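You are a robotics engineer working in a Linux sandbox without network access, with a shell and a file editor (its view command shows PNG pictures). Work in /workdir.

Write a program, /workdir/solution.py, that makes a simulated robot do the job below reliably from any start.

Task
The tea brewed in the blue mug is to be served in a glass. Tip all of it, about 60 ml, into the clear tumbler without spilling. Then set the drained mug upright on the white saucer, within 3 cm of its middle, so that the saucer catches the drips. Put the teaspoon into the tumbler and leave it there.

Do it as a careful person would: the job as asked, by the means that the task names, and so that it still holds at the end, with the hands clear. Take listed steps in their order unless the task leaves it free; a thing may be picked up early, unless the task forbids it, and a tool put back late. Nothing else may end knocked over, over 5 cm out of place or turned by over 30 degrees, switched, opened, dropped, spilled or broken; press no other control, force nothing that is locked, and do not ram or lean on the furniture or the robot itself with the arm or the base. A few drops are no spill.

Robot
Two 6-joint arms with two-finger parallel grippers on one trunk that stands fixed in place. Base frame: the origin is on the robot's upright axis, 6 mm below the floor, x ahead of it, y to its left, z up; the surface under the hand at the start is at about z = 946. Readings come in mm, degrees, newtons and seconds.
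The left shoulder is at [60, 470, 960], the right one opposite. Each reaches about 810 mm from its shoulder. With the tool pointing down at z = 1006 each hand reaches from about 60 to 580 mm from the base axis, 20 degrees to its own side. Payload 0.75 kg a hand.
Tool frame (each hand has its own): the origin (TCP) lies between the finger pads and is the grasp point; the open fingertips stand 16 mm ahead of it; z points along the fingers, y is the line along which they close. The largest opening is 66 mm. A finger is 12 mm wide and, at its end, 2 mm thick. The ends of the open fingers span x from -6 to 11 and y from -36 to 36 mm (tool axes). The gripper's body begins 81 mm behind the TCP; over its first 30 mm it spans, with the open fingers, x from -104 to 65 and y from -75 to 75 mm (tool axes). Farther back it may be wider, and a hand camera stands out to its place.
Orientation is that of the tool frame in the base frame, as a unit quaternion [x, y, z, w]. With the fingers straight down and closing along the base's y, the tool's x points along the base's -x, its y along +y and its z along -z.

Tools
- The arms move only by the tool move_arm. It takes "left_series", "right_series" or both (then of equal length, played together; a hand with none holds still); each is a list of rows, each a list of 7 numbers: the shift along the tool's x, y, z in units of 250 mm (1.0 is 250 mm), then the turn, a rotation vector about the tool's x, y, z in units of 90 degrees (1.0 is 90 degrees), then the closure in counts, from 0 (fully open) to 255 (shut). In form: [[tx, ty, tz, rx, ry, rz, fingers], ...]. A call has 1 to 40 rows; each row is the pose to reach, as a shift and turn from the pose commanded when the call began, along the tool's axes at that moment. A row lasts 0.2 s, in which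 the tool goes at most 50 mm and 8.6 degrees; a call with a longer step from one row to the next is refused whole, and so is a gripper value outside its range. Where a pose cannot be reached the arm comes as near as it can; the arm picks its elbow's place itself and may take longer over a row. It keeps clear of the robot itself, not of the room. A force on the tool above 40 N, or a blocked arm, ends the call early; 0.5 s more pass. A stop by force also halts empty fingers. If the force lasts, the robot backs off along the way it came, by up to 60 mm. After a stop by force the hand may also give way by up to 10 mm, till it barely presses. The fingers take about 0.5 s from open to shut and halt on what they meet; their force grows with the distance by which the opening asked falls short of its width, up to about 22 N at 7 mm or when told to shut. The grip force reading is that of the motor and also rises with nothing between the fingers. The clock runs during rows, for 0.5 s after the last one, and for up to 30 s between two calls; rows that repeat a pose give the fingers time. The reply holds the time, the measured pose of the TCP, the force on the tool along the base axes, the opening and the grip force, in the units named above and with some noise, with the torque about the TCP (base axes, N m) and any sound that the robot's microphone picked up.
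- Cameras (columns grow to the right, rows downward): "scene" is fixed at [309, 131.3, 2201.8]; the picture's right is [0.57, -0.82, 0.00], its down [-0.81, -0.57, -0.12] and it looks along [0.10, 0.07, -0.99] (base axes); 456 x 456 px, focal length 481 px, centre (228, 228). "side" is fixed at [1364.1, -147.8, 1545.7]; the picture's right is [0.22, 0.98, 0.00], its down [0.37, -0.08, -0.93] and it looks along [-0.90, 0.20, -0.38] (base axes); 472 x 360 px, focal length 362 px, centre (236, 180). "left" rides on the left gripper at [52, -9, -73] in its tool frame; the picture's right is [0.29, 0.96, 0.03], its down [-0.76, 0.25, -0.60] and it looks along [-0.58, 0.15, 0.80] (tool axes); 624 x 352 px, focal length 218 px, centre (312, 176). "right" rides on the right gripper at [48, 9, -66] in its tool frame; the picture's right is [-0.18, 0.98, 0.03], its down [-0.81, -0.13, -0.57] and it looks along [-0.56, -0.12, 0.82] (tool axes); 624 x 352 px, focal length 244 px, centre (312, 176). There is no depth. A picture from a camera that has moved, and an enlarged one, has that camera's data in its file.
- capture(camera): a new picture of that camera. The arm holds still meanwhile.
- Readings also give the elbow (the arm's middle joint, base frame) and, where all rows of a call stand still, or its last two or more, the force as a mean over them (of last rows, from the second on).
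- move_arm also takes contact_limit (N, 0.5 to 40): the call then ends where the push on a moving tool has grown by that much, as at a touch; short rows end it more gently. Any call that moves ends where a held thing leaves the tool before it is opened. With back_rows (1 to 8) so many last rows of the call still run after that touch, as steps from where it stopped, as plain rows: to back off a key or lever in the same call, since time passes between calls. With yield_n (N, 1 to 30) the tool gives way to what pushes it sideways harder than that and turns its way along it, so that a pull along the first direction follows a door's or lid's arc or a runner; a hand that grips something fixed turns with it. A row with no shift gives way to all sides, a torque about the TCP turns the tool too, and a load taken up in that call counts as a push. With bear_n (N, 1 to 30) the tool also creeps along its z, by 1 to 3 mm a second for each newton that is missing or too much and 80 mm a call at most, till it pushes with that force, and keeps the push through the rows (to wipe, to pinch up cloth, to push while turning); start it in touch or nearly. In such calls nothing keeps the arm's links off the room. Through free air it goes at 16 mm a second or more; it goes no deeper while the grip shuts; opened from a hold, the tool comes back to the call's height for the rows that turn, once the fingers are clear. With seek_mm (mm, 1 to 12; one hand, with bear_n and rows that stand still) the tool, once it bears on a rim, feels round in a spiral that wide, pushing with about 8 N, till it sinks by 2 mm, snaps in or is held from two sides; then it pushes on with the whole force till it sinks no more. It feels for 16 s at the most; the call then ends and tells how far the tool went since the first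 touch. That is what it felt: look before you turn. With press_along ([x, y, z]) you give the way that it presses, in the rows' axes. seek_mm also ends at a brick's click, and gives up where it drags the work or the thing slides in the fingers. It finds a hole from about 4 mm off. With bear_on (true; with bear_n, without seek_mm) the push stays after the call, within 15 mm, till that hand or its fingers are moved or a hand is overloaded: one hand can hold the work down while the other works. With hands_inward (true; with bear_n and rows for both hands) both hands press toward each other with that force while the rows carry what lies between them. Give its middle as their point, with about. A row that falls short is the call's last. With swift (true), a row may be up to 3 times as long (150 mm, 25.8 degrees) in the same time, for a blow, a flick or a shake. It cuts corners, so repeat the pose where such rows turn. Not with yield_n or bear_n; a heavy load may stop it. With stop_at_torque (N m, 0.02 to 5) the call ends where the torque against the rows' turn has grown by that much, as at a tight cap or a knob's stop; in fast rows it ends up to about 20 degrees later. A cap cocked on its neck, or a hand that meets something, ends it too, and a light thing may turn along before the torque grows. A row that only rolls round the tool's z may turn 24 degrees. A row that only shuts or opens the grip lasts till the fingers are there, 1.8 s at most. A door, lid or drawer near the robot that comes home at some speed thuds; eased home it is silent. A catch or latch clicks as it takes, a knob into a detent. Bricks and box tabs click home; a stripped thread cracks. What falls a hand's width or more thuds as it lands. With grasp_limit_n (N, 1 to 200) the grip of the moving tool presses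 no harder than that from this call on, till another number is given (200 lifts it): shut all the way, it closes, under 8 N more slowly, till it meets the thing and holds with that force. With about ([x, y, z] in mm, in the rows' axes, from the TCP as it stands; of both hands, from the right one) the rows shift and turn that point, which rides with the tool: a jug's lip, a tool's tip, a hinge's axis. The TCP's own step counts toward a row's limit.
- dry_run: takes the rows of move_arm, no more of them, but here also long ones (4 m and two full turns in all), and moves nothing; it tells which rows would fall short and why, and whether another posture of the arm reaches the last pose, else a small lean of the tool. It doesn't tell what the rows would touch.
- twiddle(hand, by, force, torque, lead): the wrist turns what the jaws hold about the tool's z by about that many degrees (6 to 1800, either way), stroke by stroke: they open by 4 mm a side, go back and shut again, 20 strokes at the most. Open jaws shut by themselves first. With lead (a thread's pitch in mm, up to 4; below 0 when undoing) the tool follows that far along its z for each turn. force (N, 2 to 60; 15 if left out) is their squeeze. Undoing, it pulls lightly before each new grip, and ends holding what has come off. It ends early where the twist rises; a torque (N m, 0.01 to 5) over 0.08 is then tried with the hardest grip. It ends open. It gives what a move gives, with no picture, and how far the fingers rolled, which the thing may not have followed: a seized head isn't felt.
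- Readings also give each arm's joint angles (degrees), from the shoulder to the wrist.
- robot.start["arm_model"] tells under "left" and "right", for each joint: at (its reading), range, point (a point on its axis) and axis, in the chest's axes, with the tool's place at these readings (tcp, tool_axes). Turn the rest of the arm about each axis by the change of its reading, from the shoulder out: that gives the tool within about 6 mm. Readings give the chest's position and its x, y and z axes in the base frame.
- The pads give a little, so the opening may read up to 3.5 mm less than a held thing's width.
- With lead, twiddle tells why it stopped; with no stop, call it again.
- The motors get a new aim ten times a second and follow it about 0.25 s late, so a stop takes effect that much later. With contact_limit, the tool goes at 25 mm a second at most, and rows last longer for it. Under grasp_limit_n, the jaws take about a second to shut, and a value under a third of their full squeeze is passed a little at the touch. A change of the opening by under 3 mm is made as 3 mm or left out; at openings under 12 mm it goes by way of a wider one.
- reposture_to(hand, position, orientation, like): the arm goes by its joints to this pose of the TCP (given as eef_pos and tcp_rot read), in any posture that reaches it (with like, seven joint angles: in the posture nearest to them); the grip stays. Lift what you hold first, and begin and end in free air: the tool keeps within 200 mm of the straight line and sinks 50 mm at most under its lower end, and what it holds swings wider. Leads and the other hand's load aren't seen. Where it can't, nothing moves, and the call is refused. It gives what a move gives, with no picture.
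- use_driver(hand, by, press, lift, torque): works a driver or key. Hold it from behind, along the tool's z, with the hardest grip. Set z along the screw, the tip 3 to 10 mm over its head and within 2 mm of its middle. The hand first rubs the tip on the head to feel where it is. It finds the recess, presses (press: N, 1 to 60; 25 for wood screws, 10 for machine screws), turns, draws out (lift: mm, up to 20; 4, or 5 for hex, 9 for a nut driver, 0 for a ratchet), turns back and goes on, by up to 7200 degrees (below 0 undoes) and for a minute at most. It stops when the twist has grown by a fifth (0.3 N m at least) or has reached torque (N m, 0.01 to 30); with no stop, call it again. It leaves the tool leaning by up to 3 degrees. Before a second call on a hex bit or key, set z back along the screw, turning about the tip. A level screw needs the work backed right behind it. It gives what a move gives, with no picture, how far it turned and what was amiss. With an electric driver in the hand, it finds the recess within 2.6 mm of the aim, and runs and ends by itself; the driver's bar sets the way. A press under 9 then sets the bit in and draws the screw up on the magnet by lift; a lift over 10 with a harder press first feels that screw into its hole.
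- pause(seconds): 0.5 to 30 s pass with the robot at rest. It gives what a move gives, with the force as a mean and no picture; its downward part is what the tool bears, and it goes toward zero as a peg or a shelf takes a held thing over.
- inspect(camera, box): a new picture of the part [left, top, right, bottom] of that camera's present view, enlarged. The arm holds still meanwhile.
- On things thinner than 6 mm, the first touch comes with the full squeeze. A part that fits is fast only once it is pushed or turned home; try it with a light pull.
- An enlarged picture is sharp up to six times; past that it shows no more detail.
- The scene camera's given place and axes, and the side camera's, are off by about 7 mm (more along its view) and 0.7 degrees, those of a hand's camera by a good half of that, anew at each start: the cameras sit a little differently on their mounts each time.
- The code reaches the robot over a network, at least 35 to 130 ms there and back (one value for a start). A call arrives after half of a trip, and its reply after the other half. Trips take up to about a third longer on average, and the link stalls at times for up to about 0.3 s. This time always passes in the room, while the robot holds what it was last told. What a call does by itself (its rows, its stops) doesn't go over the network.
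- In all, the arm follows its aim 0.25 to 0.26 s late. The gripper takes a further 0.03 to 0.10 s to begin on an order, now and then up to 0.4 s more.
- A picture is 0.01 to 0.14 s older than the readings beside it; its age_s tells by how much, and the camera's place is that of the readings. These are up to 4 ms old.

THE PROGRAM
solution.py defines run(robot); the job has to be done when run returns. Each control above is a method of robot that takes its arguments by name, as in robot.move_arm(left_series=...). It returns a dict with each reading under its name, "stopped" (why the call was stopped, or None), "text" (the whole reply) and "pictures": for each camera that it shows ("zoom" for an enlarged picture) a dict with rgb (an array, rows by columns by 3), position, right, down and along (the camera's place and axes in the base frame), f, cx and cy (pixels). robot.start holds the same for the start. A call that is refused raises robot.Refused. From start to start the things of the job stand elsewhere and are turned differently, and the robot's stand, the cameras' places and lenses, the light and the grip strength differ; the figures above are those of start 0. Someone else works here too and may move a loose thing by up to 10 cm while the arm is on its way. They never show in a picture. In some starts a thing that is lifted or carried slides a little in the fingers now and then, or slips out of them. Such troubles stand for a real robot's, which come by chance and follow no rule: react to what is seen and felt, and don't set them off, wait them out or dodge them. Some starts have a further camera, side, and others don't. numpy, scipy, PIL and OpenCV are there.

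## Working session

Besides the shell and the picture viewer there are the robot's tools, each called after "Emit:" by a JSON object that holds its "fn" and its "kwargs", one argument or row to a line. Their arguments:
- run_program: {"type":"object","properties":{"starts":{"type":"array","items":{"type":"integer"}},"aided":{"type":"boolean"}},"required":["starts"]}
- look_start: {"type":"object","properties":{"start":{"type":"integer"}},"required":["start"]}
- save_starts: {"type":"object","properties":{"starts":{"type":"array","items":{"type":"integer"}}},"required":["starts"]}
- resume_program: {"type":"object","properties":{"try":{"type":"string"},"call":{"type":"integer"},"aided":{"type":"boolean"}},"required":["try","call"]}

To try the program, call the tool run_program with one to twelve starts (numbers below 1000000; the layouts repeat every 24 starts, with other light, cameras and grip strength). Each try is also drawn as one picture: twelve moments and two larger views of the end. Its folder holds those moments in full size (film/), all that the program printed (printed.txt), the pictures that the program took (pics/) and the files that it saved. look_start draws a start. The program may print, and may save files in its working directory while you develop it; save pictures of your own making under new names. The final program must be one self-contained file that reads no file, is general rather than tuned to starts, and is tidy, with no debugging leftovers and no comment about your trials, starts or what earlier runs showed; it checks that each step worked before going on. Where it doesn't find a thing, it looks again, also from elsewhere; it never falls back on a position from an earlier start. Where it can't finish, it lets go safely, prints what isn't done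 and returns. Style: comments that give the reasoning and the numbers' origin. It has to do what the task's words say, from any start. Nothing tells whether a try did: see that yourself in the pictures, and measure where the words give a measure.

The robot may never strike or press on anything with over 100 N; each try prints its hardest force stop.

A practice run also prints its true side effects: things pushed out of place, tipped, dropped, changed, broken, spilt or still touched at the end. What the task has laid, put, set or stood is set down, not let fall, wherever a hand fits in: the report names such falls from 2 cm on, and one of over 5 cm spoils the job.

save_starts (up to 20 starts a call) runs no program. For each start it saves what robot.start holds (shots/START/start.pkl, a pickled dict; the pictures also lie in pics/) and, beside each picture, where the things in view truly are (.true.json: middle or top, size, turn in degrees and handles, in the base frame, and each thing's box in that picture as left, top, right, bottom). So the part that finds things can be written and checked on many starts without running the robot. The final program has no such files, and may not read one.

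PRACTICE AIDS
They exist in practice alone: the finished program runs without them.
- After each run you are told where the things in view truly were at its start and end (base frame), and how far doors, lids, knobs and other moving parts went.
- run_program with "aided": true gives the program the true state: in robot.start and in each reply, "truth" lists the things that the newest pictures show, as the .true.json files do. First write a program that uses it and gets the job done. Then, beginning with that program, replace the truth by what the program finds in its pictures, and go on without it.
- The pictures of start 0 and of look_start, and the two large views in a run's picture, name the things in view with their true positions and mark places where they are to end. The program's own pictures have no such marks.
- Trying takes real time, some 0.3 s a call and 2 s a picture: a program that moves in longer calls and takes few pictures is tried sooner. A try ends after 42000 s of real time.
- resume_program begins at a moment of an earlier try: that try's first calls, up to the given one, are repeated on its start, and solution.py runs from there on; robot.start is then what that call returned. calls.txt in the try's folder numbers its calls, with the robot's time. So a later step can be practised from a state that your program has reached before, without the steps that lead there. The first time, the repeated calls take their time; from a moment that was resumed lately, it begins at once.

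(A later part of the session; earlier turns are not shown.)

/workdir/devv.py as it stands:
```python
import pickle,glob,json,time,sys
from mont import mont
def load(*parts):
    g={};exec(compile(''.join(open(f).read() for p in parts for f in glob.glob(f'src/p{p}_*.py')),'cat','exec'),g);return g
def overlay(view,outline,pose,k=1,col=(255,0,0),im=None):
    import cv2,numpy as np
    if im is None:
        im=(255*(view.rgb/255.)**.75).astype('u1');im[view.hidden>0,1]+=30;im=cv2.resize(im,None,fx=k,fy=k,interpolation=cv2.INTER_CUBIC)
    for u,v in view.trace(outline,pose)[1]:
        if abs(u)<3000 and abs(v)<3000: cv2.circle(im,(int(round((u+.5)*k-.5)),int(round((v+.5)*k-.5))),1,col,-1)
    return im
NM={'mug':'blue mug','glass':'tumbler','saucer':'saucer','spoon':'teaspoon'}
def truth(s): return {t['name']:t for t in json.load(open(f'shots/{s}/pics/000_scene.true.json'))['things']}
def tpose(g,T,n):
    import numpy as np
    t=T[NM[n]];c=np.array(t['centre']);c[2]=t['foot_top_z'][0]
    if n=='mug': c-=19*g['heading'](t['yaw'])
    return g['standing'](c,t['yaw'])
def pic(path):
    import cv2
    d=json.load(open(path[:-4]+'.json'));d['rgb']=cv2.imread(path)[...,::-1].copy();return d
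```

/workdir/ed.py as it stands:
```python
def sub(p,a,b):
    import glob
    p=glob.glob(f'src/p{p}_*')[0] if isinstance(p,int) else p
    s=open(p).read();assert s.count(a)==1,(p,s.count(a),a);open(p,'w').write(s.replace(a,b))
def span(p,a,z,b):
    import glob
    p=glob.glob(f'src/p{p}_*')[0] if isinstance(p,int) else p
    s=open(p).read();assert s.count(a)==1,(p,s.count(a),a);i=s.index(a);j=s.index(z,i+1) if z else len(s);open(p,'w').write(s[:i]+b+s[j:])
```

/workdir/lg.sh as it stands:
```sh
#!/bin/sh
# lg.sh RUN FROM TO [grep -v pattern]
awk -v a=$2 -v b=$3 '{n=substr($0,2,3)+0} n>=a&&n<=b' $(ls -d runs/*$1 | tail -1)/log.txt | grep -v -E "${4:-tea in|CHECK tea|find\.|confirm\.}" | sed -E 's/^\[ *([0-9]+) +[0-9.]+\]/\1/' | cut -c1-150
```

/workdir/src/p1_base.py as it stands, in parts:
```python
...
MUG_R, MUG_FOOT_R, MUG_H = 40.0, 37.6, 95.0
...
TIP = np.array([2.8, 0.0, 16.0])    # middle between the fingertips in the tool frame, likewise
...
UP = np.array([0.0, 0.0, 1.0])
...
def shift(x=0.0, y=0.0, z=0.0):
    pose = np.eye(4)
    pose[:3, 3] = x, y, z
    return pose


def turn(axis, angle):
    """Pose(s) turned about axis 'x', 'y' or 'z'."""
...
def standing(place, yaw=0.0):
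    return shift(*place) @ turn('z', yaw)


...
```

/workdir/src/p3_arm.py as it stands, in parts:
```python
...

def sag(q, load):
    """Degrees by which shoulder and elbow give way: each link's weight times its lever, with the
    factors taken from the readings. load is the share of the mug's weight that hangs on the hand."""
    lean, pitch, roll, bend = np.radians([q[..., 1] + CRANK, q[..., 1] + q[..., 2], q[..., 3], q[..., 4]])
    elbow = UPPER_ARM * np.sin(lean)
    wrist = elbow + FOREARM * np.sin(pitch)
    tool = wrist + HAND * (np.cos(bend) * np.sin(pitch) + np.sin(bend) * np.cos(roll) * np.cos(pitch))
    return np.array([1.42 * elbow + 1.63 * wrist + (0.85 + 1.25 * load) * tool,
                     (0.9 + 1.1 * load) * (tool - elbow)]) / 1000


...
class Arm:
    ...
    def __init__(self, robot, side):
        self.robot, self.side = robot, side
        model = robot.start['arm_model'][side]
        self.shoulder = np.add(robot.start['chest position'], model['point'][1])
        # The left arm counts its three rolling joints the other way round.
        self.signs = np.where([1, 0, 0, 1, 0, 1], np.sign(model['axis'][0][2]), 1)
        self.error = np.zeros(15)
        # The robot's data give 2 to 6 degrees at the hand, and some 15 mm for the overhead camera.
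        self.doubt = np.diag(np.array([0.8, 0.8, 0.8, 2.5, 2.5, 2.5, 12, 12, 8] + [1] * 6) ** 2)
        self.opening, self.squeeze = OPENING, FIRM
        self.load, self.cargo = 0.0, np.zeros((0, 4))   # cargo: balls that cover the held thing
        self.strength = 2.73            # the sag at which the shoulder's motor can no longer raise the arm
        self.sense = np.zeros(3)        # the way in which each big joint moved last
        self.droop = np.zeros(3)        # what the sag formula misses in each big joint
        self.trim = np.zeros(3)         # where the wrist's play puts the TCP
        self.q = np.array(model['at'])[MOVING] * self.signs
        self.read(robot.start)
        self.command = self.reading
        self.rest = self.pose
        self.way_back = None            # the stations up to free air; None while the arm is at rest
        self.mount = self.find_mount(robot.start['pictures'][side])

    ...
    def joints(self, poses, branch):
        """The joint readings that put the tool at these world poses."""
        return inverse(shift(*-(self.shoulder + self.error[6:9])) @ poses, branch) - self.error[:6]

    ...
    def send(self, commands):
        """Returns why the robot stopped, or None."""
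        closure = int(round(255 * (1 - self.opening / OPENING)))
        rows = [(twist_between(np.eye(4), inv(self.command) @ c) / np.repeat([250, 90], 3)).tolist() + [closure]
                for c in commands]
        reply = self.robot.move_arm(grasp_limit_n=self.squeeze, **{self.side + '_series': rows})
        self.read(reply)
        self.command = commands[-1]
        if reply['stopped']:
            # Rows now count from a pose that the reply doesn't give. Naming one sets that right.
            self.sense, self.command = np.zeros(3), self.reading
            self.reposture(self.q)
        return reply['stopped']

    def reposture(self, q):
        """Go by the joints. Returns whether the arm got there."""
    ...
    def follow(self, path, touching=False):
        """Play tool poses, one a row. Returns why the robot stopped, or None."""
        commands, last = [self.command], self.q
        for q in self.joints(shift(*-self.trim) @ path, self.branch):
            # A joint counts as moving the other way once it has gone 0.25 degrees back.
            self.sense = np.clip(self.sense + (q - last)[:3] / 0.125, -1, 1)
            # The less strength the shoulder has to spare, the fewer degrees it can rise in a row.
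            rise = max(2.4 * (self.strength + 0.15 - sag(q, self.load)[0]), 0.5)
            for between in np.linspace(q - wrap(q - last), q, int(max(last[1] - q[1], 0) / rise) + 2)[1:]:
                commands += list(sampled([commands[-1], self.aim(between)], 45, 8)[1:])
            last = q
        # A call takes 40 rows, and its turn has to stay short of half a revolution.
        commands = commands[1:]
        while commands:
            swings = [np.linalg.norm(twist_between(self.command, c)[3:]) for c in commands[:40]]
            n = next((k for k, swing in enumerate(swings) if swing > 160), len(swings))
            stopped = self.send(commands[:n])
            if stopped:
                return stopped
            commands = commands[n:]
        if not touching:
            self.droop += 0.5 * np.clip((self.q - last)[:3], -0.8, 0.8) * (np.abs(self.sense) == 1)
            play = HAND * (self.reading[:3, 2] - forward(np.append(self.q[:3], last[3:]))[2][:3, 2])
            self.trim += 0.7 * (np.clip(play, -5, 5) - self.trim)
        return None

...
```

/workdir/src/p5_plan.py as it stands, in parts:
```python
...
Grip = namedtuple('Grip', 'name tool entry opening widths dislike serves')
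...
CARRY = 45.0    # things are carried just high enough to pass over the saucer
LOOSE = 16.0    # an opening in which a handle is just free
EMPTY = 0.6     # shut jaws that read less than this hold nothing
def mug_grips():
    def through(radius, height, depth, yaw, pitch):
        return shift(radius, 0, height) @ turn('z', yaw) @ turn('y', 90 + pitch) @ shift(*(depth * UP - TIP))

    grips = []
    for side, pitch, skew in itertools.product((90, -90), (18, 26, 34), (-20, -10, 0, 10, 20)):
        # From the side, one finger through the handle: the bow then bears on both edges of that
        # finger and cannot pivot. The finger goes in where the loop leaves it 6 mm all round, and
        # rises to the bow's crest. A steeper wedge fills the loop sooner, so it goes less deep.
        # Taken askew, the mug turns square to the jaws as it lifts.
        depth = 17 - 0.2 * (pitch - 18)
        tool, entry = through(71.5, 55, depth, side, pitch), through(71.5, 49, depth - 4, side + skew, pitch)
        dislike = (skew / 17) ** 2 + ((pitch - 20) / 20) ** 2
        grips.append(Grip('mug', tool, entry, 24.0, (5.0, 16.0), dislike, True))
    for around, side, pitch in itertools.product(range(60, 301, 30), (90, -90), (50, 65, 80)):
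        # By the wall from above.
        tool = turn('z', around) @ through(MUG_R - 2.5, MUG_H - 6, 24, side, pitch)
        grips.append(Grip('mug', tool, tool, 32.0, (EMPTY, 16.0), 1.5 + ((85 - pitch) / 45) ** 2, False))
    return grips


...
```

```bash
cd /workdir && ./lg.sh 024_start3 268 296 | grep -v -E "fit|held|find"| cut -c1-140; ./lg.sh 024_start8 73 82 | grep -v -E "fit|held|find"| cut -c1-140; ./lg.sh 024_start7 76 84 | grep -v -E "fit|held|find"| cut -c1-140; python3 - <<'E'
import pickle,glob
for d in sorted(glob.glob('/workdir/runs/02[234]*')):
  L=pickle.load(open(d+'/texts.pkl','rb'))
  for n,k,t in L:
    x=[l for l in t.split('\n') if not l.startswith(('left_','right_','chest','clock','stopped in')) and k in('move_arm','reposture_to','pause')]
    if x: print(d[-11:],n,k,str(x)[:260])
E
```

```text
268 == lift
269    TRUTH blue mug [424, 305, 1035] -103 11 [976, 1095] [[412, 254, 1052]]
269  move l 7 at [407 257 1046] off [1.4 -0.8 7.4 -1.7 -0.8 0.1] q [-41 -20 138 114 17 -128] w 9.4 
270    TRUTH blue mug [423, 304, 1035] -103 11 [976, 1095] [[412, 254, 1052]]
270   learn left d [6.0 -2.0 3.0 -2.6 0.8 1.8] res [2.1 0.1 -5.7 -0.6 -0.2 3.4] slip [-1.5 -0.1 3.6 0.9 4.8 -7.2] sc 4.7
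271    TRUTH blue mug [416, 310, 1031] -107 1 [983, 1080] [[401, 259, 1039]]
271  move l 3 at [401 258 1037] off [-1.1 -0.8 -0.3 -1.5 0.3 -0.1] q [-42 -20 144 129 22 -134] w 9.4 
271 EXP (28, 22, 0) lift w 9.4 slip [-2 0 4 1 5 -7] true tilt 1
272    TRUTH blue mug [433, 332, 1057] -105 19 [990, 1124] [[422, 285, 1081]]
272  move l 29 at [425 285 1077] off [4.8 9.0 24.7 -17.7 6.0 1.3] q [-29 -24 139 160 8 -174] w 8.6 
273   learn left d [0.5 0.5 -2.3 0.4 0.5 -0.1] res [0.6 0 -4.5 0.7 0.9 1.7] slip [-1.5 0 4.2 -2.4 8.5 -8.1] sc 5.1
273 EXP (28, 22, 0) tilt w 8.6 slip [-1 0 4 -2 8 -8] true tilt 19
274    TRUTH blue mug [432, 331, 1056] -104 20 [989, 1124] [[421, 284, 1081]]
274  move l 31 at [425 284 1075] off [5.5 8.4 22.7 -16.3 10.5 4.1] q [-29 -24 139 162 8 -178] w 8.6 
275    TRUTH blue mug [433, 331, 1056] -104 20 [989, 1124] [[421, 284, 1081]]
275   learn left d [0.3 0.1 -0.7 0 0.2 0.0] res [0.6 0.1 -3.8 0.1 0.4 0.8] slip [-1.4 0.1 4.6 -3.4 9.7 -8.9] sc 4.8
275 EXP (28, 22, 0) tilt w 8.6 slip [-1 0 5 -3 10 -9] true tilt 20
275 plan 9.81 0.5 (2, '[439 345 940]')
275 == put_aside
276    TRUTH blue mug [431, 317, 1065] -98 35 [988, 1143] [[427, 276, 1101]]
276  move l 10 at [427 266 1090] off [-2.4 -10.8 49.0 -27.6 16.5 3.3] q [-28 -24 134 -140 0 110] w 8.6 
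277   learn left d [3.3 8.8 -3.8 1.7 0.9 1.6] res [0.5 0.5 -1.2 -0.1 0.1 1.0] slip [-4.3 0.4 5.1 -3.8 7.5 -9.1] sc 4.5
277 == set_down
278    TRUTH blue mug [424, 304, 1045] -91 45 [963, 1127] [[426, 268, 1085]]
278  move l 11 at [429 264 1076] off [1.6 -13.5 70.5 -33.9 22.3 9.0] q [-30 -22 133 101 -2 -142] w 8.6 
279    TRUTH blue mug [430, 301, 1074] -59 75 [996, 1152] [[446, 287, 1124]]
279  move l 9 at [448 285 1114] off [21.3 7.0 108.3 -59.9 38.3 14.8] q [-18 -22 126 108 -20 -176] w 8.6 
280    TRUTH blue mug [435, 305, 1073] -35 86 [1002, 1145] [[455, 300, 1123]]
280  move l 15 at [457 298 1113] off [30.2 20.3 107.5 -69.5 44.6 16.4] q [-13 -21 126 98 -27 -176] w 8.6 
281    TRUTH blue mug [438, 307, 1073] -18 94 [1001, 1144] [[462, 308, 1121]]
282    TRUTH blue mug [432, 300, 1052] -79 62 [969, 1135] [[442, 275, 1099]]
282  move l 49 at [443 272 1090] off [16.3 -5.8 88.1 -47.9 31.9 11.9] q [-23 -21 129 106 -13 -161] w 8.6 T
282 REFUSED move_arm row 1 steps farther than a row can; nothing moved
282 == leave
282 plan 1.88 0.0 (2, '[660 200 940]')
282 == put_aside
283    TRUTH blue mug [450, 313, 1079] -15 95 [1007, 1152] [[474, 314, 1128]]
283  move l 19 at [475 313 1118] off [-141.8 162.1 76.5 -59.0 68.0 45.6] q [-6 -17 124 91 -36 -175] w 8.6 
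284   learn left d [0.2 -2.8 2.6 -0.1 -0.9 -0.5] res [0.7 0 -3.4 0.7 -0.4 -0.4] slip [-3.8 0.4 5.7 -3.5 8.1 -7.1] sc 5.9
284 == set_down
285    TRUTH blue mug [450, 312, 1080] -13 96 [1007, 1153] [[474, 315, 1129]]
286    TRUTH blue mug [466, 304, 1067] -35 88 [998, 1136] [[485, 300, 1118]]
286  move l 31 at [486 295 1111] off [-128.4 145.1 103.9 -54.8 61.8 40.5] q [-8 -13 123 85 -36 -161] w 8.6 
287    TRUTH blue mug [452, 310, 1073] -8 98 [999, 1147] [[477, 314, 1121]]
287  move l 28 at [478 309 1114] off [-136.5 158.8 107.0 -61.0 69.8 44.8] q [-6 -16 124 88 -36 -175] w 8.6 
288    TRUTH blue mug [452, 312, 1071] -7 98 [997, 1146] [[477, 317, 1119]]
289    TRUTH blue mug [457, 307, 1071] -22 93 [1001, 1140] [[478, 308, 1121]]
289  move l 30 at [479 302 1114] off [-134.9 152.2 106.7 -58.1 64.7 42.0] q [-7 -15 124 84 -36 -165] w 8.6 
290    TRUTH blue mug [449, 312, 1072] -4 99 [997, 1147] [[475, 317, 1120]]
291    TRUTH blue mug [521, 274, 1035] -100 64 [955, 1115] [[521, 254, 1085]]
292    TRUTH blue mug [581, 235, 1019] -126 39 [940, 1099] [[560, 204, 1058]]
292  move l 97 at [560 200 1047] off [-54.4 50.2 44.1 -21.8 24.1 15.4] q [-16 12 104 79 -39 -99] w 8.3 T
292 REFUSED move_arm row 1 steps farther than a row can; nothing moved
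292 END
73   learn right d [5.4 -2.1 4.7 -2.6 -0.3 2.0] res [0.2 -1.0 -5.0 -0.1 -0.1 2.0] slip [-0.9 0 1.8 0.5 2.3 -5.3] sc 5.2
74    TRUTH blue mug [527, -132, 1019] -121 1 [971, 1068] [[500, -177, 1028]]
74  move r 2 at [499 -179 1041] off [-0.6 0.5 -2.3 -0.5 0.7 0.5] q [53 27 73 -57 81 106] w 10.1 
74 EXP (14, 34, 0) lift w 10.1 slip [-1 0 2 1 2 -5] true tilt 1
75    TRUTH blue mug [575, -127, 1063] -127 7 [1007, 1118] [[544, -169, 1077]]
76    TRUTH blue mug [575, -127, 1062] -127 7 [1007, 1118] [[544, -169, 1077]]
76  move r 28 at [544 -172 1091] off [44.9 7.4 32.6 -3.5 6.1 -7.1] q [49 51 21 -55 103 79] w 10.1 
77   learn right d [-0.5 -2.5 -1.3 -0.9 0.7 0.4] res [-0.1 -0.5 -3.6 -2.7 0.6 0.2] slip [-1.0 -0.1 2.0 3.6 -3.2 -9.2] sc 5.3
77 EXP (14, 34, 0) tilt w 10.1 slip [-1 0 2 4 -3 -9] true tilt 7
78    TRUTH blue mug [546, -120, 1073] -118 22 [1004, 1143] [[525, -163, 1099]]
79    TRUTH blue mug [549, -121, 1074] -118 21 [1005, 1143] [[527, -164, 1099]]
79  move r 31 at [522 -167 1113] off [23.3 12.4 53.7 -17.8 10.8 0.5] q [51 48 20 -55 106 67] w 9.2 
80   learn right d [3.1 1.8 -2.8 0.2 0.1 0.2] res [0.7 -0.6 -4.0 0.5 -1.1 2.0] slip [-3.0 0.1 3.4 3.3 -5.3 -7.8] sc 4.9
80 EXP (14, 34, 0) tilt w 9.2 slip [-3 0 3 3 -5 -8] true tilt 21
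80 plan 1.55 0.5 (1, '[539 -121 940]')
80 == put_aside
81    TRUTH blue mug [550, -119, 1066] -118 22 [996, 1135] [[528, -162, 1091]]
81  move r 4 at [527 -163 1102] off [29.2 9.9 54.3 -13.4 8.8 -0.8] q [51 50 18 -55 106 66] w 9.2 
82    TRUTH blue mug [550, -119, 1064] -118 22 [995, 1134] [[529, -162, 1090]]
82   learn right d [0.8 0.7 -0.8 0 0.2 0.3] res [0.4 0.1 -1.0 0.8 -1.7 0.8] slip [-3.4 0.2 3.9 2.2 -9.1 -5.3] sc 4.8
82 == set_down
76   learn right d [3.3 -2.6 1.7 -2.5 0.3 1.5] res [-0.2 -0.3 -4.6 0 -0.2 1.8] slip [-0.6 0 1.8 0.9 3.3 -4.9] sc 5.7
77    TRUTH blue mug [604, -176, 1021] -115 4 [969, 1073] [[582, -225, 1031]]
77  move r 2 at [575 -212 1043] off [-1.6 -0.4 -0.8 -0.4 0.4 0.4] q [43 29 72 -62 67 101] w 10.4 
77 EXP (14, 34, 0) lift w 10.4 slip [-1 0 2 1 3 -5] true tilt 4
78    TRUTH blue mug [616, -174, 1024] -109 39 [947, 1101] [[605, -210, 1064]]
78 STOPPED move_arm stopped in row 23 (right hand): the force on the tool passed its limit at 40 N (the readings are from after the stop); t
79    TRUTH blue mug [617, -174, 1023] -109 39 [946, 1100] [[606, -209, 1063]]
79  move r 28 at [597 -196 1072] off [20 15.1 13.1 -31.6 18.7 2.6] q [44 57 17 -65 97 46] w 10.2 
80    TRUTH blue mug [614, -174, 1060] -112 34 [986, 1134] [[600, -211, 1096]]
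80 STOPPED move_arm stopped in row 11 (right hand): the force on the tool passed its limit at 40 N (the readings are from after the stop); t
81    TRUTH blue mug [617, -170, 1063] -112 33 [989, 1136] [[602, -208, 1098]]
81  move r 44 at [593 -195 1096] off [16.0 15.8 37.6 -29.0 15.3 1.5] q [45 57 12 -66 98 46] w 10.2 
81 TROUBLE in carry the right arm stopped in row 11 (right hand): the force on the tool passed its limit at 40 N (the readings are from afte
81 EXP (14, 34, 0) the right arm stopped in row 11 (right hand): the force on the tool passed its limit at 40 N (the readings are from after
81 == recover
82    TRUTH blue mug [616, -171, 1049] -111 36 [973, 1124] [[603, -208, 1086]]
82  move r 1 at [593 -195 1095] off [0.1 -0.1 -1.8 -0.4 0.5 0.2] q [45 56 15 -66 97 47] w 10.2 
82 == leave
82 plan 2.96 1.0 (1, '[340 -240 940]')
82 == put_aside
83    TRUTH blue mug [610, -173, 1056] -109 37 [981, 1132] [[598, -210, 1095]]
83 STOPPED move_arm stopped in row 5 (right hand): the force on the tool passed its limit at 40 N (the readings are from after the stop); th
84    TRUTH blue mug [609, -173, 1050] -108 39 [973, 1127] [[599, -209, 1089]]
84 STOPPED reposture_to stopped (right hand): the force on the tool passed its limit at 40 N (the readings are from after the stop); the com
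84  move r 18 at [590 -196 1098] off [287.0 104.9 54.6 -31.4 18.4 5.9] q [45 54 17 -65 97 44] w 10.2 
/022_start0 8 move_arm ["left joints allow a turn about the tool's z of: [220.0, -130.0]"]
/022_start0 11 move_arm ["left joints allow a turn about the tool's z of: [220.0, -130.0]"]
/022_start0 14 move_arm ["left joints allow a turn about the tool's z of: [220.0, -130.0]"]
/022_start0 15 move_arm ["left joints allow a turn about the tool's z of: [220.0, -130.0]"]
/022_start0 18 move_arm ["left joints allow a turn about the tool's z of: [220.0, -130.0]"]
/022_start0 21 move_arm ["left joints allow a turn about the tool's z of: [220.0, -130.0]"]
/022_start0 22 move_arm ["left joints allow a turn about the tool's z of: [220.0, -130.0]"]
/022_start0 23 move_arm ["left joints allow a turn about the tool's z of: [220.0, -130.0]"]
/022_start0 24 move_arm ["left joints allow a turn about the tool's z of: [220.0, -130.0]"]
/022_start0 26 move_arm ["left joints allow a turn about the tool's z of: [210.0, -130.0]"]
/022_start0 27 move_arm ["left joints allow a turn about the tool's z of: [210.0, -130.0]"]
/022_start0 37 move_arm ["left joints allow a turn about the tool's z of: [190.0, -150.0]"]
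/022_start0 40 move_arm ["left joints allow a turn about the tool's z of: [200.0, -150.0]"]
/022_start0 43 move_arm ["left joints allow a turn about the tool's z of: [190.0, -150.0]"]
/022_start0 44 move_arm ["left joints allow a turn about the tool's z of: [200.0, -150.0]"]
/022_start0 47 move_arm ["left joints allow a turn about the tool's z of: [200.0, -150.0]"]
/022_start0 50 move_arm ["left joints allow a turn about the tool's z of: [200.0, -150.0]"]
/022_start0 51 move_arm ["left joints allow a turn about the tool's z of: [200.0, -150.0]"]
/022_start0 52 move_arm ["left joints allow a turn about the tool's z of: [200.0, -150.0]"]
/022_start0 53 move_arm ["left joints allow a turn about the tool's z of: [200.0, -150.0]"]
/022_start0 54 move_arm ["left joints allow a turn about the tool's z of: [200.0, -150.0]"]
/022_start0 55 move_arm ["left joints allow a turn about the tool's z of: [200.0, -150.0]"]
/022_start0 57 move_arm ["left joints allow a turn about the tool's z of: [190.0, -150.0]"]
/022_start0 59 move_arm ["left joints allow a turn about the tool's z of: [180.0, -160.0]"]
/022_start0 60 move_arm ["left joints allow a turn about the tool's z of: [160.0, -180.0]"]
/022_start0 62 move_arm ["left joints allow a turn about the tool's z of: [160.0, -180.0]"]
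/022_start0 63 move_arm ["left joints allow a turn about the tool's z of: [160.0, -180.0]"]
/022_start0 64 move_arm ["left joints allow a turn about the tool's z of: [160.0, -180.0]"]
/022_start0 65 move_arm ["left joints allow a turn about the tool's z of: [160.0, -180.0]"]
/022_start0 66 move_arm ["left joints allow a turn about the tool's z of: [160.0, -180.0]"]
/022_start0 67 move_arm ["left joints allow a turn about the tool's z of: [160.0, -180.0]"]
/022_start0 68 move_arm ["left joints allow a turn about the tool's z of: [160.0, -190.0]"]
/022_start0 69 move_arm ["left joints allow a turn about the tool's z of: [160.0, -190.0]"]
/022_start0 70 move_arm ["left joints allow a turn about the tool's z of: [160.0, -190.0]"]
/022_start0 71 move_arm ["left joints allow a turn about the tool's z of: [160.0, -180.0]"]
/022_start0 72 move_arm ["left joints allow a turn about the tool's z of: [160.0, -180.0]"]
/022_start0 73 move_arm ["left joints allow a turn about the tool's z of: [160.0, -180.0]"]
/022_start0 74 move_arm ["left joints allow a turn about the tool's z of: [160.0, -180.0]"]
/022_start0 75 move_arm ["left joints allow a turn about the tool's z of: [160.0, -180.0]"]
/022_start0 84 move_arm ["left joints allow a turn about the tool's z of: [250.0, -90.0]"]
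/022_start0 87 move_arm ["left joints allow a turn about the tool's z of: [270.0, -70.0]"]
/022_start0 90 move_arm ["left joints allow a turn about the tool's z of: [270.0, -70.0]"]
/022_start0 91 move_arm ["left joints allow a turn about the tool's z of: [280.0, -60.0]"]
/022_start0 94 move_arm ["left joints allow a turn about the tool's z of: [280.0, -60.0]"]
/022_start0 97 move_arm ["left joints allow a turn about the tool's z of: [280.0, -60.0]"]
/022_start0 98 move_arm ["left joints allow a turn about the tool's z of: [290.0, -60.0]"]
/022_start0 99 move_arm ["left joints allow a turn about the tool's z of: [290.0, -60.0]"]
/022_start0 100 move_arm ["left joints allow a turn about the tool's z of: [290.0, -60.0]"]
/022_start0 102 move_arm ["left joints allow a turn about the tool's z of: [270.0, -80.0]"]
/022_start0 104 move_arm ["left joints allow a turn about the tool's z of: [290.0, -50.0]"]
/022_start0 106 move_arm ["left joints allow a turn about the tool's z of: [270.0, -70.0]"]
/022_start0 107 move_arm ["left joints allow a turn about the tool's z of: [270.0, -70.0]"]
/022_start0 110 move_arm ["left joints allow a turn about the tool's z of: [260.0, -90.0]"]
/022_start0 113 move_arm ["left joints allow a turn about the tool's z of: [250.0, -100.0]"]
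/022_start0 116 move_arm ["left joints allow a turn about the tool's z of: [200.0, -140.0]"]
/022_start0 117 move_arm ["left joints allow a turn about the tool's z of: [200.0, -150.0]"]
/022_start0 119 move_arm ["left joints allow a turn about the tool's z of: [280.0, -60.0]"]
/022_start0 122 move_arm ["left joints allow a turn about the tool's z of: [280.0, -70.0]"]
/022_start0 123 move_arm ["left joints allow a turn about the tool's z of: [280.0, -70.0]"]
/022_start0 126 move_arm ["left joints allow a turn about the tool's z of: [280.0, -60.0]"]
/022_start0 129 move_arm ["left joints allow a turn about the tool's z of: [280.0, -60.0]"]
/022_start0 130 move_arm ["left joints allow a turn about the tool's z of: [280.0, -60.0]"]
/022_start0 131 move_arm ["left joints allow a turn about the tool's z of: [280.0, -60.0]"]
/022_start0 132 move_arm ["left joints allow a turn about the tool's z of: [280.0, -60.0]"]
/022_start0 133 move_arm ["left joints allow a turn about the tool's z of: [280.0, -60.0]"]
/022_start0 134 move_arm ["left joints allow a turn about the tool's z of: [290.0, -60.0]"]
/022_start0 135 move_arm ["left joints allow a turn about the tool's z of: [290.0, -60.0]"]
/022_start0 136 move_arm ["left joints allow a turn about the tool's z of: [290.0, -50.0]"]
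/022_start0 137 move_arm ["left joints allow a turn about the tool's z of: [290.0, -50.0]"]
/022_start0 138 move_arm ["left joints allow a turn about the tool's z of: [290.0, -50.0]"]
/022_start0 139 move_arm ["left joints allow a turn about the tool's z of: [290.0, -50.0]"]
/022_start0 140 move_arm ["left joints allow a turn about the tool's z of: [290.0, -50.0]"]
/022_start0 141 move_arm ["left joints allow a turn about the tool's z of: [290.0, -60.0]"]
/022_start0 142 move_arm ["left joints allow a turn about the tool's z of: [260.0, -90.0]"]
/022_start0 143 move_arm ["left joints allow a turn about the tool's z of: [260.0, -90.0]"]
< truncated lines 176-1646 >
... 0.0]"]
/024_start3 276 move_arm ['left hand out of reach, approached as far as the arm can: row 3 (row 3: joint 6 at its end (1 is at the shoulder); short by 3.0 mm and 3.0 degrees)', "left joints allow a turn about the tool's z of: [360.0, -320.0]"]
/024_start3 278 move_arm ["left hand out of reach, approached as far as the arm can: row 11 (row 11: the arm can't take that pose from this posture; short by 6.0 mm and 2.0 degrees)", "left joints allow a turn about the tool's z of: [320.0, -100.0]"]
/024_start3 279 move_arm ['left hand out of reach, approached as far as the arm can: row 5 (row 5: joint 6 at its end (1 is at the shoulder); short by 12.0 mm and 6.0 degrees)', "left joints allow a turn about the tool's z of: [350.0, 0.0]"]
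/024_start3 280 move_arm ['left hand out of reach, approached as far as the arm can: row 2 (row 2: joint 6 at its end (1 is at the shoulder); short by 6.0 mm and 4.0 degrees)', "left joints allow a turn about the tool's z of: [350.0, 0.0]"]
/024_start3 281 move_arm ['left hand out of reach, approached as far as the arm can: row 2 (row 2: joint 6 at its end (1 is at the shoulder); short by 10.0 mm and 8.0 degrees)', "left joints allow a turn about the tool's z of: [350.0, 0.0]"]
/024_start3 282 move_arm ["left joints allow a turn about the tool's z of: [340.0, -10.0]"]
/024_start3 283 move_arm ['left hand out of reach, approached as far as the arm can: row 6 (row 6: joint 6 at its end (1 is at the shoulder); short by 13.0 mm and 7.0 degrees)', "left joints allow a turn about the tool's z of: [350.0, 0.0]"]
/024_start3 285 move_arm ['left hand out of reach, approached as far as the arm can: row 1 (row 1: joint 6 at its end (1 is at the shoulder); short by 15.0 mm and 7.0 degrees)', "left joints allow a turn about the tool's z of: [350.0, 0.0]"]
/024_start3 286 move_arm ["left joints allow a turn about the tool's z of: [330.0, -10.0]"]
/024_start3 287 move_arm ['left hand out of reach, approached as far as the arm can: row 2 (row 2: joint 6 at its end (1 is at the shoulder); short by 10.0 mm and 4.0 degrees)', "left joints allow a turn about the tool's z of: [350.0, 0.0]"]
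/024_start3 288 move_arm ['left hand out of reach, approached as far as the arm can: row 1 (row 1: joint 6 at its end (1 is at the shoulder); short by 15.0 mm and 7.0 degrees)', "left joints allow a turn about the tool's z of: [350.0, 0.0]"]
/024_start3 289 move_arm ["left joints allow a turn about the tool's z of: [340.0, -10.0]"]
/024_start3 290 move_arm ['left hand out of reach, approached as far as the arm can: row 2 (row 2: joint 6 at its end (1 is at the shoulder); short by 16.0 mm and 7.0 degrees)', "left joints allow a turn about the tool's z of: [350.0, 0.0]"]
/024_start3 291 move_arm ["left joints allow a turn about the tool's z of: [290.0, -50.0]"]
/024_start3 292 move_arm ["left joints allow a turn about the tool's z of: [270.0, -70.0]"]
/024_start7 8 move_arm ["right joints allow a turn about the tool's z of: [120.0, -220.0]"]
/024_start7 11 move_arm ["right joints allow a turn about the tool's z of: [110.0, -230.0]"]
/024_start7 14 move_arm ["right joints allow a turn about the tool's z of: [110.0, -230.0]"]
/024_start7 15 move_arm ["right joints allow a turn about the tool's z of: [110.0, -230.0]"]
/024_start7 18 move_arm ["right joints allow a turn about the tool's z of: [110.0, -230.0]"]
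/024_start7 21 move_arm ["right joints allow a turn about the tool's z of: [110.0, -230.0]"]
/024_start7 22 move_arm ["right joints allow a turn about the tool's z of: [110.0, -230.0]"]
/024_start7 23 move_arm ["right joints allow a turn about the tool's z of: [120.0, -230.0]"]
/024_start7 24 move_arm ["right joints allow a turn about the tool's z of: [120.0, -230.0]"]
/024_start7 25 move_arm ["right joints allow a turn about the tool's z of: [120.0, -230.0]"]
/024_start7 27 move_arm ["right joints allow a turn about the tool's z of: [130.0, -220.0]"]
/024_start7 29 move_arm ["right joints allow a turn about the tool's z of: [100.0, -250.0]"]
/024_start7 30 move_arm ["right joints allow a turn about the tool's z of: [70.0, -270.0]"]
/024_start7 32 move_arm ["right joints allow a turn about the tool's z of: [60.0, -290.0]"]
/024_start7 33 move_arm ["right joints allow a turn about the tool's z of: [60.0, -280.0]"]
/024_start7 34 move_arm ["right joints allow a turn about the tool's z of: [60.0, -280.0]"]
/024_start7 35 move_arm ["right joints allow a turn about the tool's z of: [60.0, -290.0]"]
/024_start7 36 move_arm ["right joints allow a turn about the tool's z of: [60.0, -290.0]"]
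/024_start7 37 move_arm ["right joints allow a turn about the tool's z of: [60.0, -290.0]"]
/024_start7 38 move_arm ["right joints allow a turn about the tool's z of: [60.0, -290.0]"]
/024_start7 39 move_arm ["right joints allow a turn about the tool's z of: [50.0, -290.0]"]
/024_start7 40 move_arm ["right joints allow a turn about the tool's z of: [50.0, -290.0]"]
/024_start7 41 move_arm ["right joints allow a turn about the tool's z of: [50.0, -290.0]"]
/024_start7 42 move_arm ["right joints allow a turn about the tool's z of: [50.0, -290.0]"]
/024_start7 43 move_arm ["right joints allow a turn about the tool's z of: [50.0, -290.0]"]
/024_start7 44 move_arm ["right joints allow a turn about the tool's z of: [50.0, -290.0]"]
/024_start7 45 move_arm ["right joints allow a turn about the tool's z of: [50.0, -290.0]"]
/024_start7 46 move_arm ["right joints allow a turn about the tool's z of: [60.0, -290.0]"]
/024_start7 47 move_arm ["right joints allow a turn about the tool's z of: [80.0, -260.0]"]
/024_start7 48 move_arm ["right joints allow a turn about the tool's z of: [80.0, -260.0]"]
/024_start7 57 move_arm ["right joints allow a turn about the tool's z of: [80.0, -260.0]"]
/024_start7 60 move_arm ["right joints allow a turn about the tool's z of: [80.0, -270.0]"]
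/024_start7 63 move_arm ["right joints allow a turn about the tool's z of: [80.0, -270.0]"]
/024_start7 64 move_arm ["right joints allow a turn about the tool's z of: [70.0, -270.0]"]
/024_start7 67 move_arm ["right joints allow a turn about the tool's z of: [70.0, -270.0]"]
/024_start7 70 move_arm ["right joints allow a turn about the tool's z of: [70.0, -270.0]"]
/024_start7 71 move_arm ["right joints allow a turn about the tool's z of: [70.0, -270.0]"]
/024_start7 72 move_arm ["right joints allow a turn about the tool's z of: [70.0, -270.0]"]
/024_start7 73 move_arm ["right joints allow a turn about the tool's z of: [70.0, -270.0]"]
/024_start7 75 move_arm ["right joints allow a turn about the tool's z of: [80.0, -260.0]"]
/024_start7 77 move_arm ["right joints allow a turn about the tool's z of: [70.0, -270.0]"]
/024_start7 78 move_arm ["right joints allow a turn about the tool's z of: [130.0, -220.0]", 'stops so far: 1, the hardest at 40 N']
/024_start7 79 reposture_to ['stops so far: 1, the hardest at 40 N']
/024_start7 80 move_arm ["right joints allow a turn about the tool's z of: [130.0, -220.0]", 'stops so far: 2, the hardest at 40 N']
/024_start7 81 reposture_to ['stops so far: 2, the hardest at 40 N']
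/024_start7 82 move_arm ["right joints allow a turn about the tool's z of: [130.0, -220.0]", 'stops so far: 2, the hardest at 40 N']
/024_start7 83 move_arm ["right joints allow a turn about the tool's z of: [130.0, -220.0]", 'stops so far: 3, the hardest at 40 N']
/024_start7 84 reposture_to ['stops so far: 4, the hardest at 40 N', 'stopped (right hand): the force on the tool passed its limit at 40 N (the readings are from after the stop); the commanded pose is now the measured one']
/024_start7 85 move_arm ['right hand out of reach, approached as far as the arm can: row 5 (row 5: joint 3 at its end (1 is at the shoulder); short by 3.0 mm and 0.0 degrees)', "right joints allow a turn about the tool's z of: [140.0, -220.0]", 'stops so far: 5, the hardest at 40 N']
/024_start7 86 reposture_to ['stops so far: 5, the hardest at 40 N']
/024_start7 87 move_arm ["right joints allow a turn about the tool's z of: [140.0, -210.0]", 'stops so far: 6, the hardest at 40 N']
/024_start7 88 reposture_to ['stops so far: 6, the hardest at 40 N']
/024_start7 89 move_arm ["right joints allow a turn about the tool's z of: [140.0, -210.0]", 'stops so far: 7, the hardest at 40 N']
/024_start7 90 reposture_to ['stops so far: 7, the hardest at 40 N']
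/024_start8 8 move_arm ["right joints allow a turn about the tool's z of: [110.0, -230.0]"]
/024_start8 11 move_arm ["right joints allow a turn about the tool's z of: [110.0, -240.0]"]
/024_start8 14 move_arm ["right joints allow a turn about the tool's z of: [110.0, -240.0]"]
/024_start8 15 move_arm ["right joints allow a turn about the tool's z of: [100.0, -240.0]"]
/024_start8 18 move_arm ["right joints allow a turn about the tool's z of: [110.0, -240.0]"]
/024_start8 21 move_arm ["right joints allow a turn about the tool's z of: [110.0, -240.0]"]
/024_start8 22 move_arm ["right joints allow a turn about the tool's z of: [110.0, -240.0]"]
/024_start8 23 move_arm ["right joints allow a turn about the tool's z of: [110.0, -230.0]"]
/024_start8 24 move_arm ["right joints allow a turn about the tool's z of: [110.0, -230.0]"]
/024_start8 26 move_arm ["right joints allow a turn about the tool's z of: [100.0, -240.0]"]
/024_start8 27 move_arm ["right joints allow a turn about the tool's z of: [110.0, -230.0]"]
/024_start8 29 move_arm ["right joints allow a turn about the tool's z of: [40.0, -310.0]"]
/024_start8 30 move_arm ["right joints allow a turn about the tool's z of: [60.0, -280.0]"]
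/024_start8 32 move_arm ["right joints allow a turn about the tool's z of: [60.0, -290.0]"]
/024_start8 33 move_arm ["right joints allow a turn about the tool's z of: [60.0, -290.0]"]
/024_start8 34 move_arm ["right joints allow a turn about the tool's z of: [50.0, -290.0]"]
/024_start8 35 move_arm ["right joints allow a turn about the tool's z of: [50.0, -290.0]"]
/024_start8 36 move_arm ["right joints allow a turn about the tool's z of: [50.0, -290.0]"]
/024_start8 37 move_arm ["right joints allow a turn about the tool's z of: [50.0, -290.0]"]
/024_start8 38 move_arm ["right joints allow a turn about the tool's z of: [50.0, -290.0]"]
/024_start8 39 move_arm ["right joints allow a turn about the tool's z of: [50.0, -290.0]"]
/024_start8 40 move_arm ["right joints allow a turn about the tool's z of: [50.0, -290.0]"]
/024_start8 41 move_arm ["right joints allow a turn about the tool's z of: [50.0, -290.0]"]
/024_start8 42 move_arm ["right joints allow a turn about the tool's z of: [50.0, -290.0]"]
/024_start8 43 move_arm ["right joints allow a turn about the tool's z of: [50.0, -290.0]"]
/024_start8 44 move_arm ["right joints allow a turn about the tool's z of: [80.0, -260.0]"]
/024_start8 45 move_arm ["right joints allow a turn about the tool's z of: [80.0, -260.0]"]
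/024_start8 54 move_arm ["right joints allow a turn about the tool's z of: [80.0, -270.0]"]
/024_start8 57 move_arm ["right joints allow a turn about the tool's z of: [70.0, -270.0]"]
/024_start8 60 move_arm ["right joints allow a turn about the tool's z of: [70.0, -270.0]"]
/024_start8 61 move_arm ["right joints allow a turn about the tool's z of: [70.0, -270.0]"]
/024_start8 64 move_arm ["right joints allow a turn about the tool's z of: [70.0, -270.0]"]
/024_start8 67 move_arm ["right joints allow a turn about the tool's z of: [70.0, -280.0]"]
/024_start8 68 move_arm ["right joints allow a turn about the tool's z of: [70.0, -280.0]"]
/024_start8 69 move_arm ["right joints allow a turn about the tool's z of: [70.0, -280.0]"]
/024_start8 70 move_arm ["right joints allow a turn about the tool's z of: [70.0, -280.0]"]
/024_start8 72 move_arm ["right joints allow a turn about the tool's z of: [70.0, -270.0]"]
/024_start8 74 move_arm ["right joints allow a turn about the tool's z of: [60.0, -280.0]"]
/024_start8 75 move_arm ["right joints allow a turn about the tool's z of: [70.0, -270.0]"]
/024_start8 76 move_arm ["right joints allow a turn about the tool's z of: [70.0, -280.0]"]
/024_start8 78 move_arm ["right joints allow a turn about the tool's z of: [110.0, -240.0]"]
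/024_start8 79 move_arm ['right hand out of reach, approached as far as the arm can: row 4 (row 4: joint 3 at its end (1 is at the shoulder); short by 3.0 mm and 1.0 degrees)', "right joints allow a turn about the tool's z of: [110.0, -240.0]"]
/024_start8 81 move_arm ['right hand out of reach, approached as far as the arm can: row 1 (row 1: the arm is stretched; short by 18.0 mm and 6.0 degrees)', "right joints allow a turn about the tool's z of: [110.0, -240.0]"]
/024_start8 83 move_arm ['right hand out of reach, approached as far as the arm can: row 1 (row 1: the arm is stretched; short by 25.0 mm and 8.0 degrees)', "right joints allow a turn about the tool's z of: [110.0, -240.0]"]
/024_start8 84 move_arm ['right hand out of reach, approached as far as the arm can: row 1 (row 1: the arm is stretched; short by 37.0 mm and 7.0 degrees)', "right joints allow a turn about the tool's z of: [110.0, -240.0]"]
/024_start8 85 move_arm ['right hand out of reach, approached as far as the arm can: row 1 (row 1: the arm is stretched; short by 23.0 mm and 5.0 degrees)', "right joints allow a turn about the tool's z of: [110.0, -240.0]"]
/024_start8 86 move_arm ['right hand out of reach, approached as far as the arm can: row 1 (row 1: the arm is stretched; short by 24.0 mm and 6.0 degrees)', "right joints allow a turn about the tool's z of: [110.0, -240.0]"]
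/024_start8 87 move_arm ["right joints allow a turn about the tool's z of: [90.0, -250.0]"]
/024_start8 88 move_arm ['right hand out of reach, approached as far as the arm can: row 1 (row 1: the arm is stretched; short by 14.0 mm and 2.0 degrees)', "right joints allow a turn about the tool's z of: [110.0, -240.0]"]
/024_start8 90 move_arm ['right hand out of reach, approached as far as the arm can: row 1 (row 1: the arm is stretched; short by 41.0 mm and 5.0 degrees)', "right joints allow a turn about the tool's z of: [110.0, -240.0]"]
/024_start8 91 move_arm ['right hand out of reach, approached as far as the arm can: row 1 (row 1: the arm is stretched; short by 45.0 mm and 4.0 degrees)', "right joints allow a turn about the tool's z of: [110.0, -240.0]"]
/024_start8 92 move_arm ["right joints allow a turn about the tool's z of: [100.0, -240.0]"]
/024_start8 93 move_arm ['right hand out of reach, approached as far as the arm can: row 1 (row 1: the arm is stretched; short by 29.0 mm and 2.0 degrees)', "right joints allow a turn about the tool's z of: [110.0, -240.0]"]
/024_start8 94 move_arm ['right hand out of reach, approached as far as the arm can: row 1 (row 1: the arm is stretched; short by 36.0 mm and 3.0 degrees)', "right joints allow a turn about the tool's z of: [110.0, -240.0]"]
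/024_start8 95 move_arm ["right joints allow a turn about the tool's z of: [70.0, -270.0]"]
/024_start8 96 move_arm ["right joints allow a turn about the tool's z of: [70.0, -270.0]"]
```

```bash
cd /workdir
./lg.sh 024_start3 213 240 | grep -E "TRUTH|open|==" | cut -c1-90
```

```text
215    TRUTH blue mug [432, 331, 993] -100 0 [946, 1041] [[422, 278, 1001]]
216    TRUTH blue mug [435, 330, 993] -95 0 [946, 1041] [[430, 276, 1001]]
217    TRUTH blue mug [436, 329, 994] -95 1 [946, 1042] [[431, 276, 1002]]
217  open 0.0 8.8
218 == lift
219    TRUTH blue mug [436, 327, 1036] -94 9 [978, 1094] [[433, 275, 1050]]
221    TRUTH blue mug [432, 331, 1031] -99 2 [982, 1081] [[423, 278, 1041]]
222    TRUTH blue mug [433, 330, 1050] -99 2 [1000, 1099] [[424, 278, 1059]]
223    TRUTH blue mug [433, 331, 1049] -99 2 [999, 1099] [[424, 278, 1059]]
224    TRUTH blue mug [432, 331, 1048] -100 2 [999, 1098] [[422, 279, 1058]]
225 == put_aside
226    TRUTH blue mug [437, 333, 1034] -98 4 [982, 1087] [[430, 280, 1045]]
227 == set_down
228    TRUTH blue mug [435, 334, 998] -98 4 [945, 1051] [[428, 282, 1009]]
229    TRUTH blue mug [436, 332, 1001] -98 5 [948, 1054] [[429, 279, 1012]]
230    TRUTH blue mug [436, 332, 996] -98 4 [944, 1049] [[428, 279, 1007]]
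231    TRUTH blue mug [436, 331, 996] -98 3 [944, 1047] [[428, 279, 1005]]
232    TRUTH blue mug [436, 331, 995] -98 2 [945, 1044] [[429, 278, 1004]]
233    TRUTH blue mug [435, 330, 993] -98 0 [946, 1041] [[428, 277, 1001]]
234    TRUTH blue mug [436, 330, 994] -98 1 [946, 1043] [[429, 277, 1003]]
234 == let_go
235    TRUTH blue mug [432, 323, 995] -105 8 [939, 1050] [[418, 271, 996]]
236    TRUTH blue mug [433, 321, 995] -106 9 [939, 1051] [[418, 269, 994]]
236  open 13.9 14.6
237    TRUTH blue mug [434, 325, 994] -106 5 [942, 1046] [[419, 273, 998]]
237  open 21.0 21.8
238    TRUTH blue mug [434, 326, 993] -111 0 [946, 1041] [[414, 276, 1001]]
239  open 0.0 0.0
```

```bash
cd /workdir && python3 - <<'E'
from ed import *
import pickle
print(pickle.load(open('shots/0/start.pkl','rb'))['arm_model']['right']['range'])
sub(3,'''        self.command = commands[-1]
        if reply['stopped']:
''','''        self.command = commands[-1]
        # A row out of reach ends the call too, which only the text tells.
        stopped = 'fell short of its aim' if 'out of reach' in reply['text'] else reply['stopped']
        if stopped:
''')
sub(3,"            self.reposture(self.q)\n        return reply['stopped']","            self.reposture(self.q)\n        return stopped")
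sub(3,'''        commands, last = [self.command], self.q
        for q in self.joints(shift(*-self.trim) @ path, self.branch):
''','''        commands, last = [self.command], self.q
        postures = self.joints(shift(*-self.trim) @ path, self.branch)
        if (leeway(postures).min() < min(leeway(last) - 1.5, 0)
                or np.abs(np.diff(np.vstack([last, postures]), axis=0)).max() > 90):
            return 'cannot go that way'
        for q in postures:
''')
sub(3,'''def sag(q, load):''','''def leeway(q):
    """Degrees left till the elbow is nearly straight, the wrist so straight that its two rolling
    joints whirl, or one of these at its end."""
    return np.min([q[..., 2] - 26, np.abs(q[..., 4]) - 4, 176 - np.abs(q[..., 3]), 176 - np.abs(q[..., 5])], 0)


def sag(q, load):''')
span(5,"    def through(radius","    for around, side, pitch in",'''    def through(spot, depth, yaw, pitch):
        return spot @ turn('z', yaw) @ turn('y', 90 + pitch) @ shift(*(depth * UP - TIP))

    grips = []
    # From the side, one finger through the handle. Below its crest the bow is straight enough to lie
    # flat between the pads; on the crest the squeeze would twist it and drive it off the wedges.
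    spot = shift(69, 0, 45) @ turn('y', 20)
    for side, pitch, skew in itertools.product((90, -90), (22, 28, 35), (-20, -10, 0, 10, 20)):
        # Taken askew, the mug turns square to the jaws as they go in.
        tool, entry = (through(spot, depth, side, pitch) for depth in (DEPTH, 12))
        entry = standing(spot[:3, 3], skew) @ shift(*-spot[:3, 3]) @ entry
        dislike = (skew / 17) ** 2 + ((pitch - 22) / 20) ** 2
        grips.append(Grip('mug', tool, entry, 24.0, (5.0, 16.0), dislike, True))
''')
sub(5,"through(MUG_R - 2.5, MUG_H - 6, 24, side, pitch)","through(shift(MUG_R - 2.5, 0, MUG_H - 6), DEPTH, side, pitch)")
sub(5,"LOOSE = 16.0 ","DEPTH = 24.0    # the mug is held this far behind the fingertips, which leaves it room to slide\nLOOSE = 16.0 ")
E
grep -n "as_gripped\|grip.entry\|placed(" src/*.py; cat t6.py t6.sh
```

```text
[[-175.0, 175.0], [-104.0, 70.0], [0.0, 0.0], [2.0, 178.0], [-175.0, 175.0], [-105.0, 126.0], [-175.0, 175.0]]
src/p1_base.py:95:def placed(pose, at):
src/p5_plan.py:132:def as_gripped(grip, place):
src/p5_plan.py:134:    return place @ placed(grip.entry, grip.tool) @ inv(grip.tool)
src/p5_plan.py:193:        way = way_in(hold.arm, places @ (placed(grip.tool, grip.entry) if leaving else grip.entry))
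src/p5_plan.py:286:            lift, _, lifted = self.lift_off(hold, as_gripped(hold.grip, place))
src/p6_job.py:18:        return self.hold._replace(grip=grip._replace(tool=inv(placed(turned, sits))))
src/p6_job.py:101:        top, high, low, near, entry = way_in(arm, self.table.places[grip.name] @ grip.entry)
src/p6_job.py:120:        place = as_gripped(grip, self.table.places[grip.name])
from devv import *
G=load(1,2,3,4,5);globals().update(G)
class R:
    def __init__(s,n): s.start=pickle.load(open(f'shots/{n}/start.pkl','rb'))
def desc(h):
    t=h.grip.entry
    return f"{h.arm.side[0]}{h.branch:+d} x{(t@shift(*TIP))[0,3]:.0f} z({t[0,2]:.2f},{t[1,2]:.2f}){'' if h.grip.serves else ' X'}"
for n in map(int,sys.argv[2:]):
    r=R(n);arms=[Arm(r,k) for k in('left','right')];T=Table(r,arms);tr=truth(n)
    for k in NM:
        P=tpose(G,tr,k);P[2,3]=TABLE;T.places[k]=P
    T.chart();PL=Planner(T,arms);t0=time.time();s=f'{n} o{len(T.others)}'
    name=sys.argv[1]
    goals=[pouring(T.places['glass']),onto_saucer(T.places['saucer'])] if name=='mug' else [into_glass(T.places['glass'])]
    if name=='spoon': T.places['mug']=standing(T.places['saucer'][:3,3],-90)
    up=lambda h:PL.lift_off(h,as_gripped(h.grip,T.places[name]))[2];h=None
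    for it in range(7):
        if not goals: break
        if not h:
            c,h=PL.best_hold(name,T.places[name],goals)
            if c>3:
                c2,h2=PL.best_hold(name,T.places[name],[PL.better_places(name,goals)],False)
                if c2+3<c: c,h=c2,h2
            if not h: s+=' NO HOLD';break
            s+=f' | {desc(h)} {c:.1f}';here=up(h);s+=f' d{apart(here,as_gripped(h.grip,T.places[name])):.0f}'
        c,way,path=PL.onward(h,here,goals) if h.grip.serves else (np.inf,None,None)
        if c>3:
            c2,w2,p2=PL.onward(h,here,[PL.better_places(name,goals)])
            if c2+3<=c:
                if not w2: s+=' NO ASIDE';break
                T.places[name]=p2[-1];s+=f' ASIDE {p2[-1][:2,3].round()} {bearing(p2[-1][:3,0]):.0f} {c2:.1f}';h=None;continue
        s+=f" >{len(way)} {c:.1f}"+(f" z{path[-1][2,3]-TABLE:.0f}" if name=='spoon' else '');here=path[0];goals=goals[1:]
    print(s,f'{time.time()-t0:.0f}s',flush=True)
#!/bin/bash
cd /workdir; OMP_NUM_THREADS=1 python3 t6.py $1 `seq 0 11` > /tmp/a.txt 2>&1 & OMP_NUM_THREADS=1 python3 t6.py $1 `seq 12 23` > /tmp/b.txt 2>&1; wait; cat /tmp/a.txt /tmp/b.txt
```

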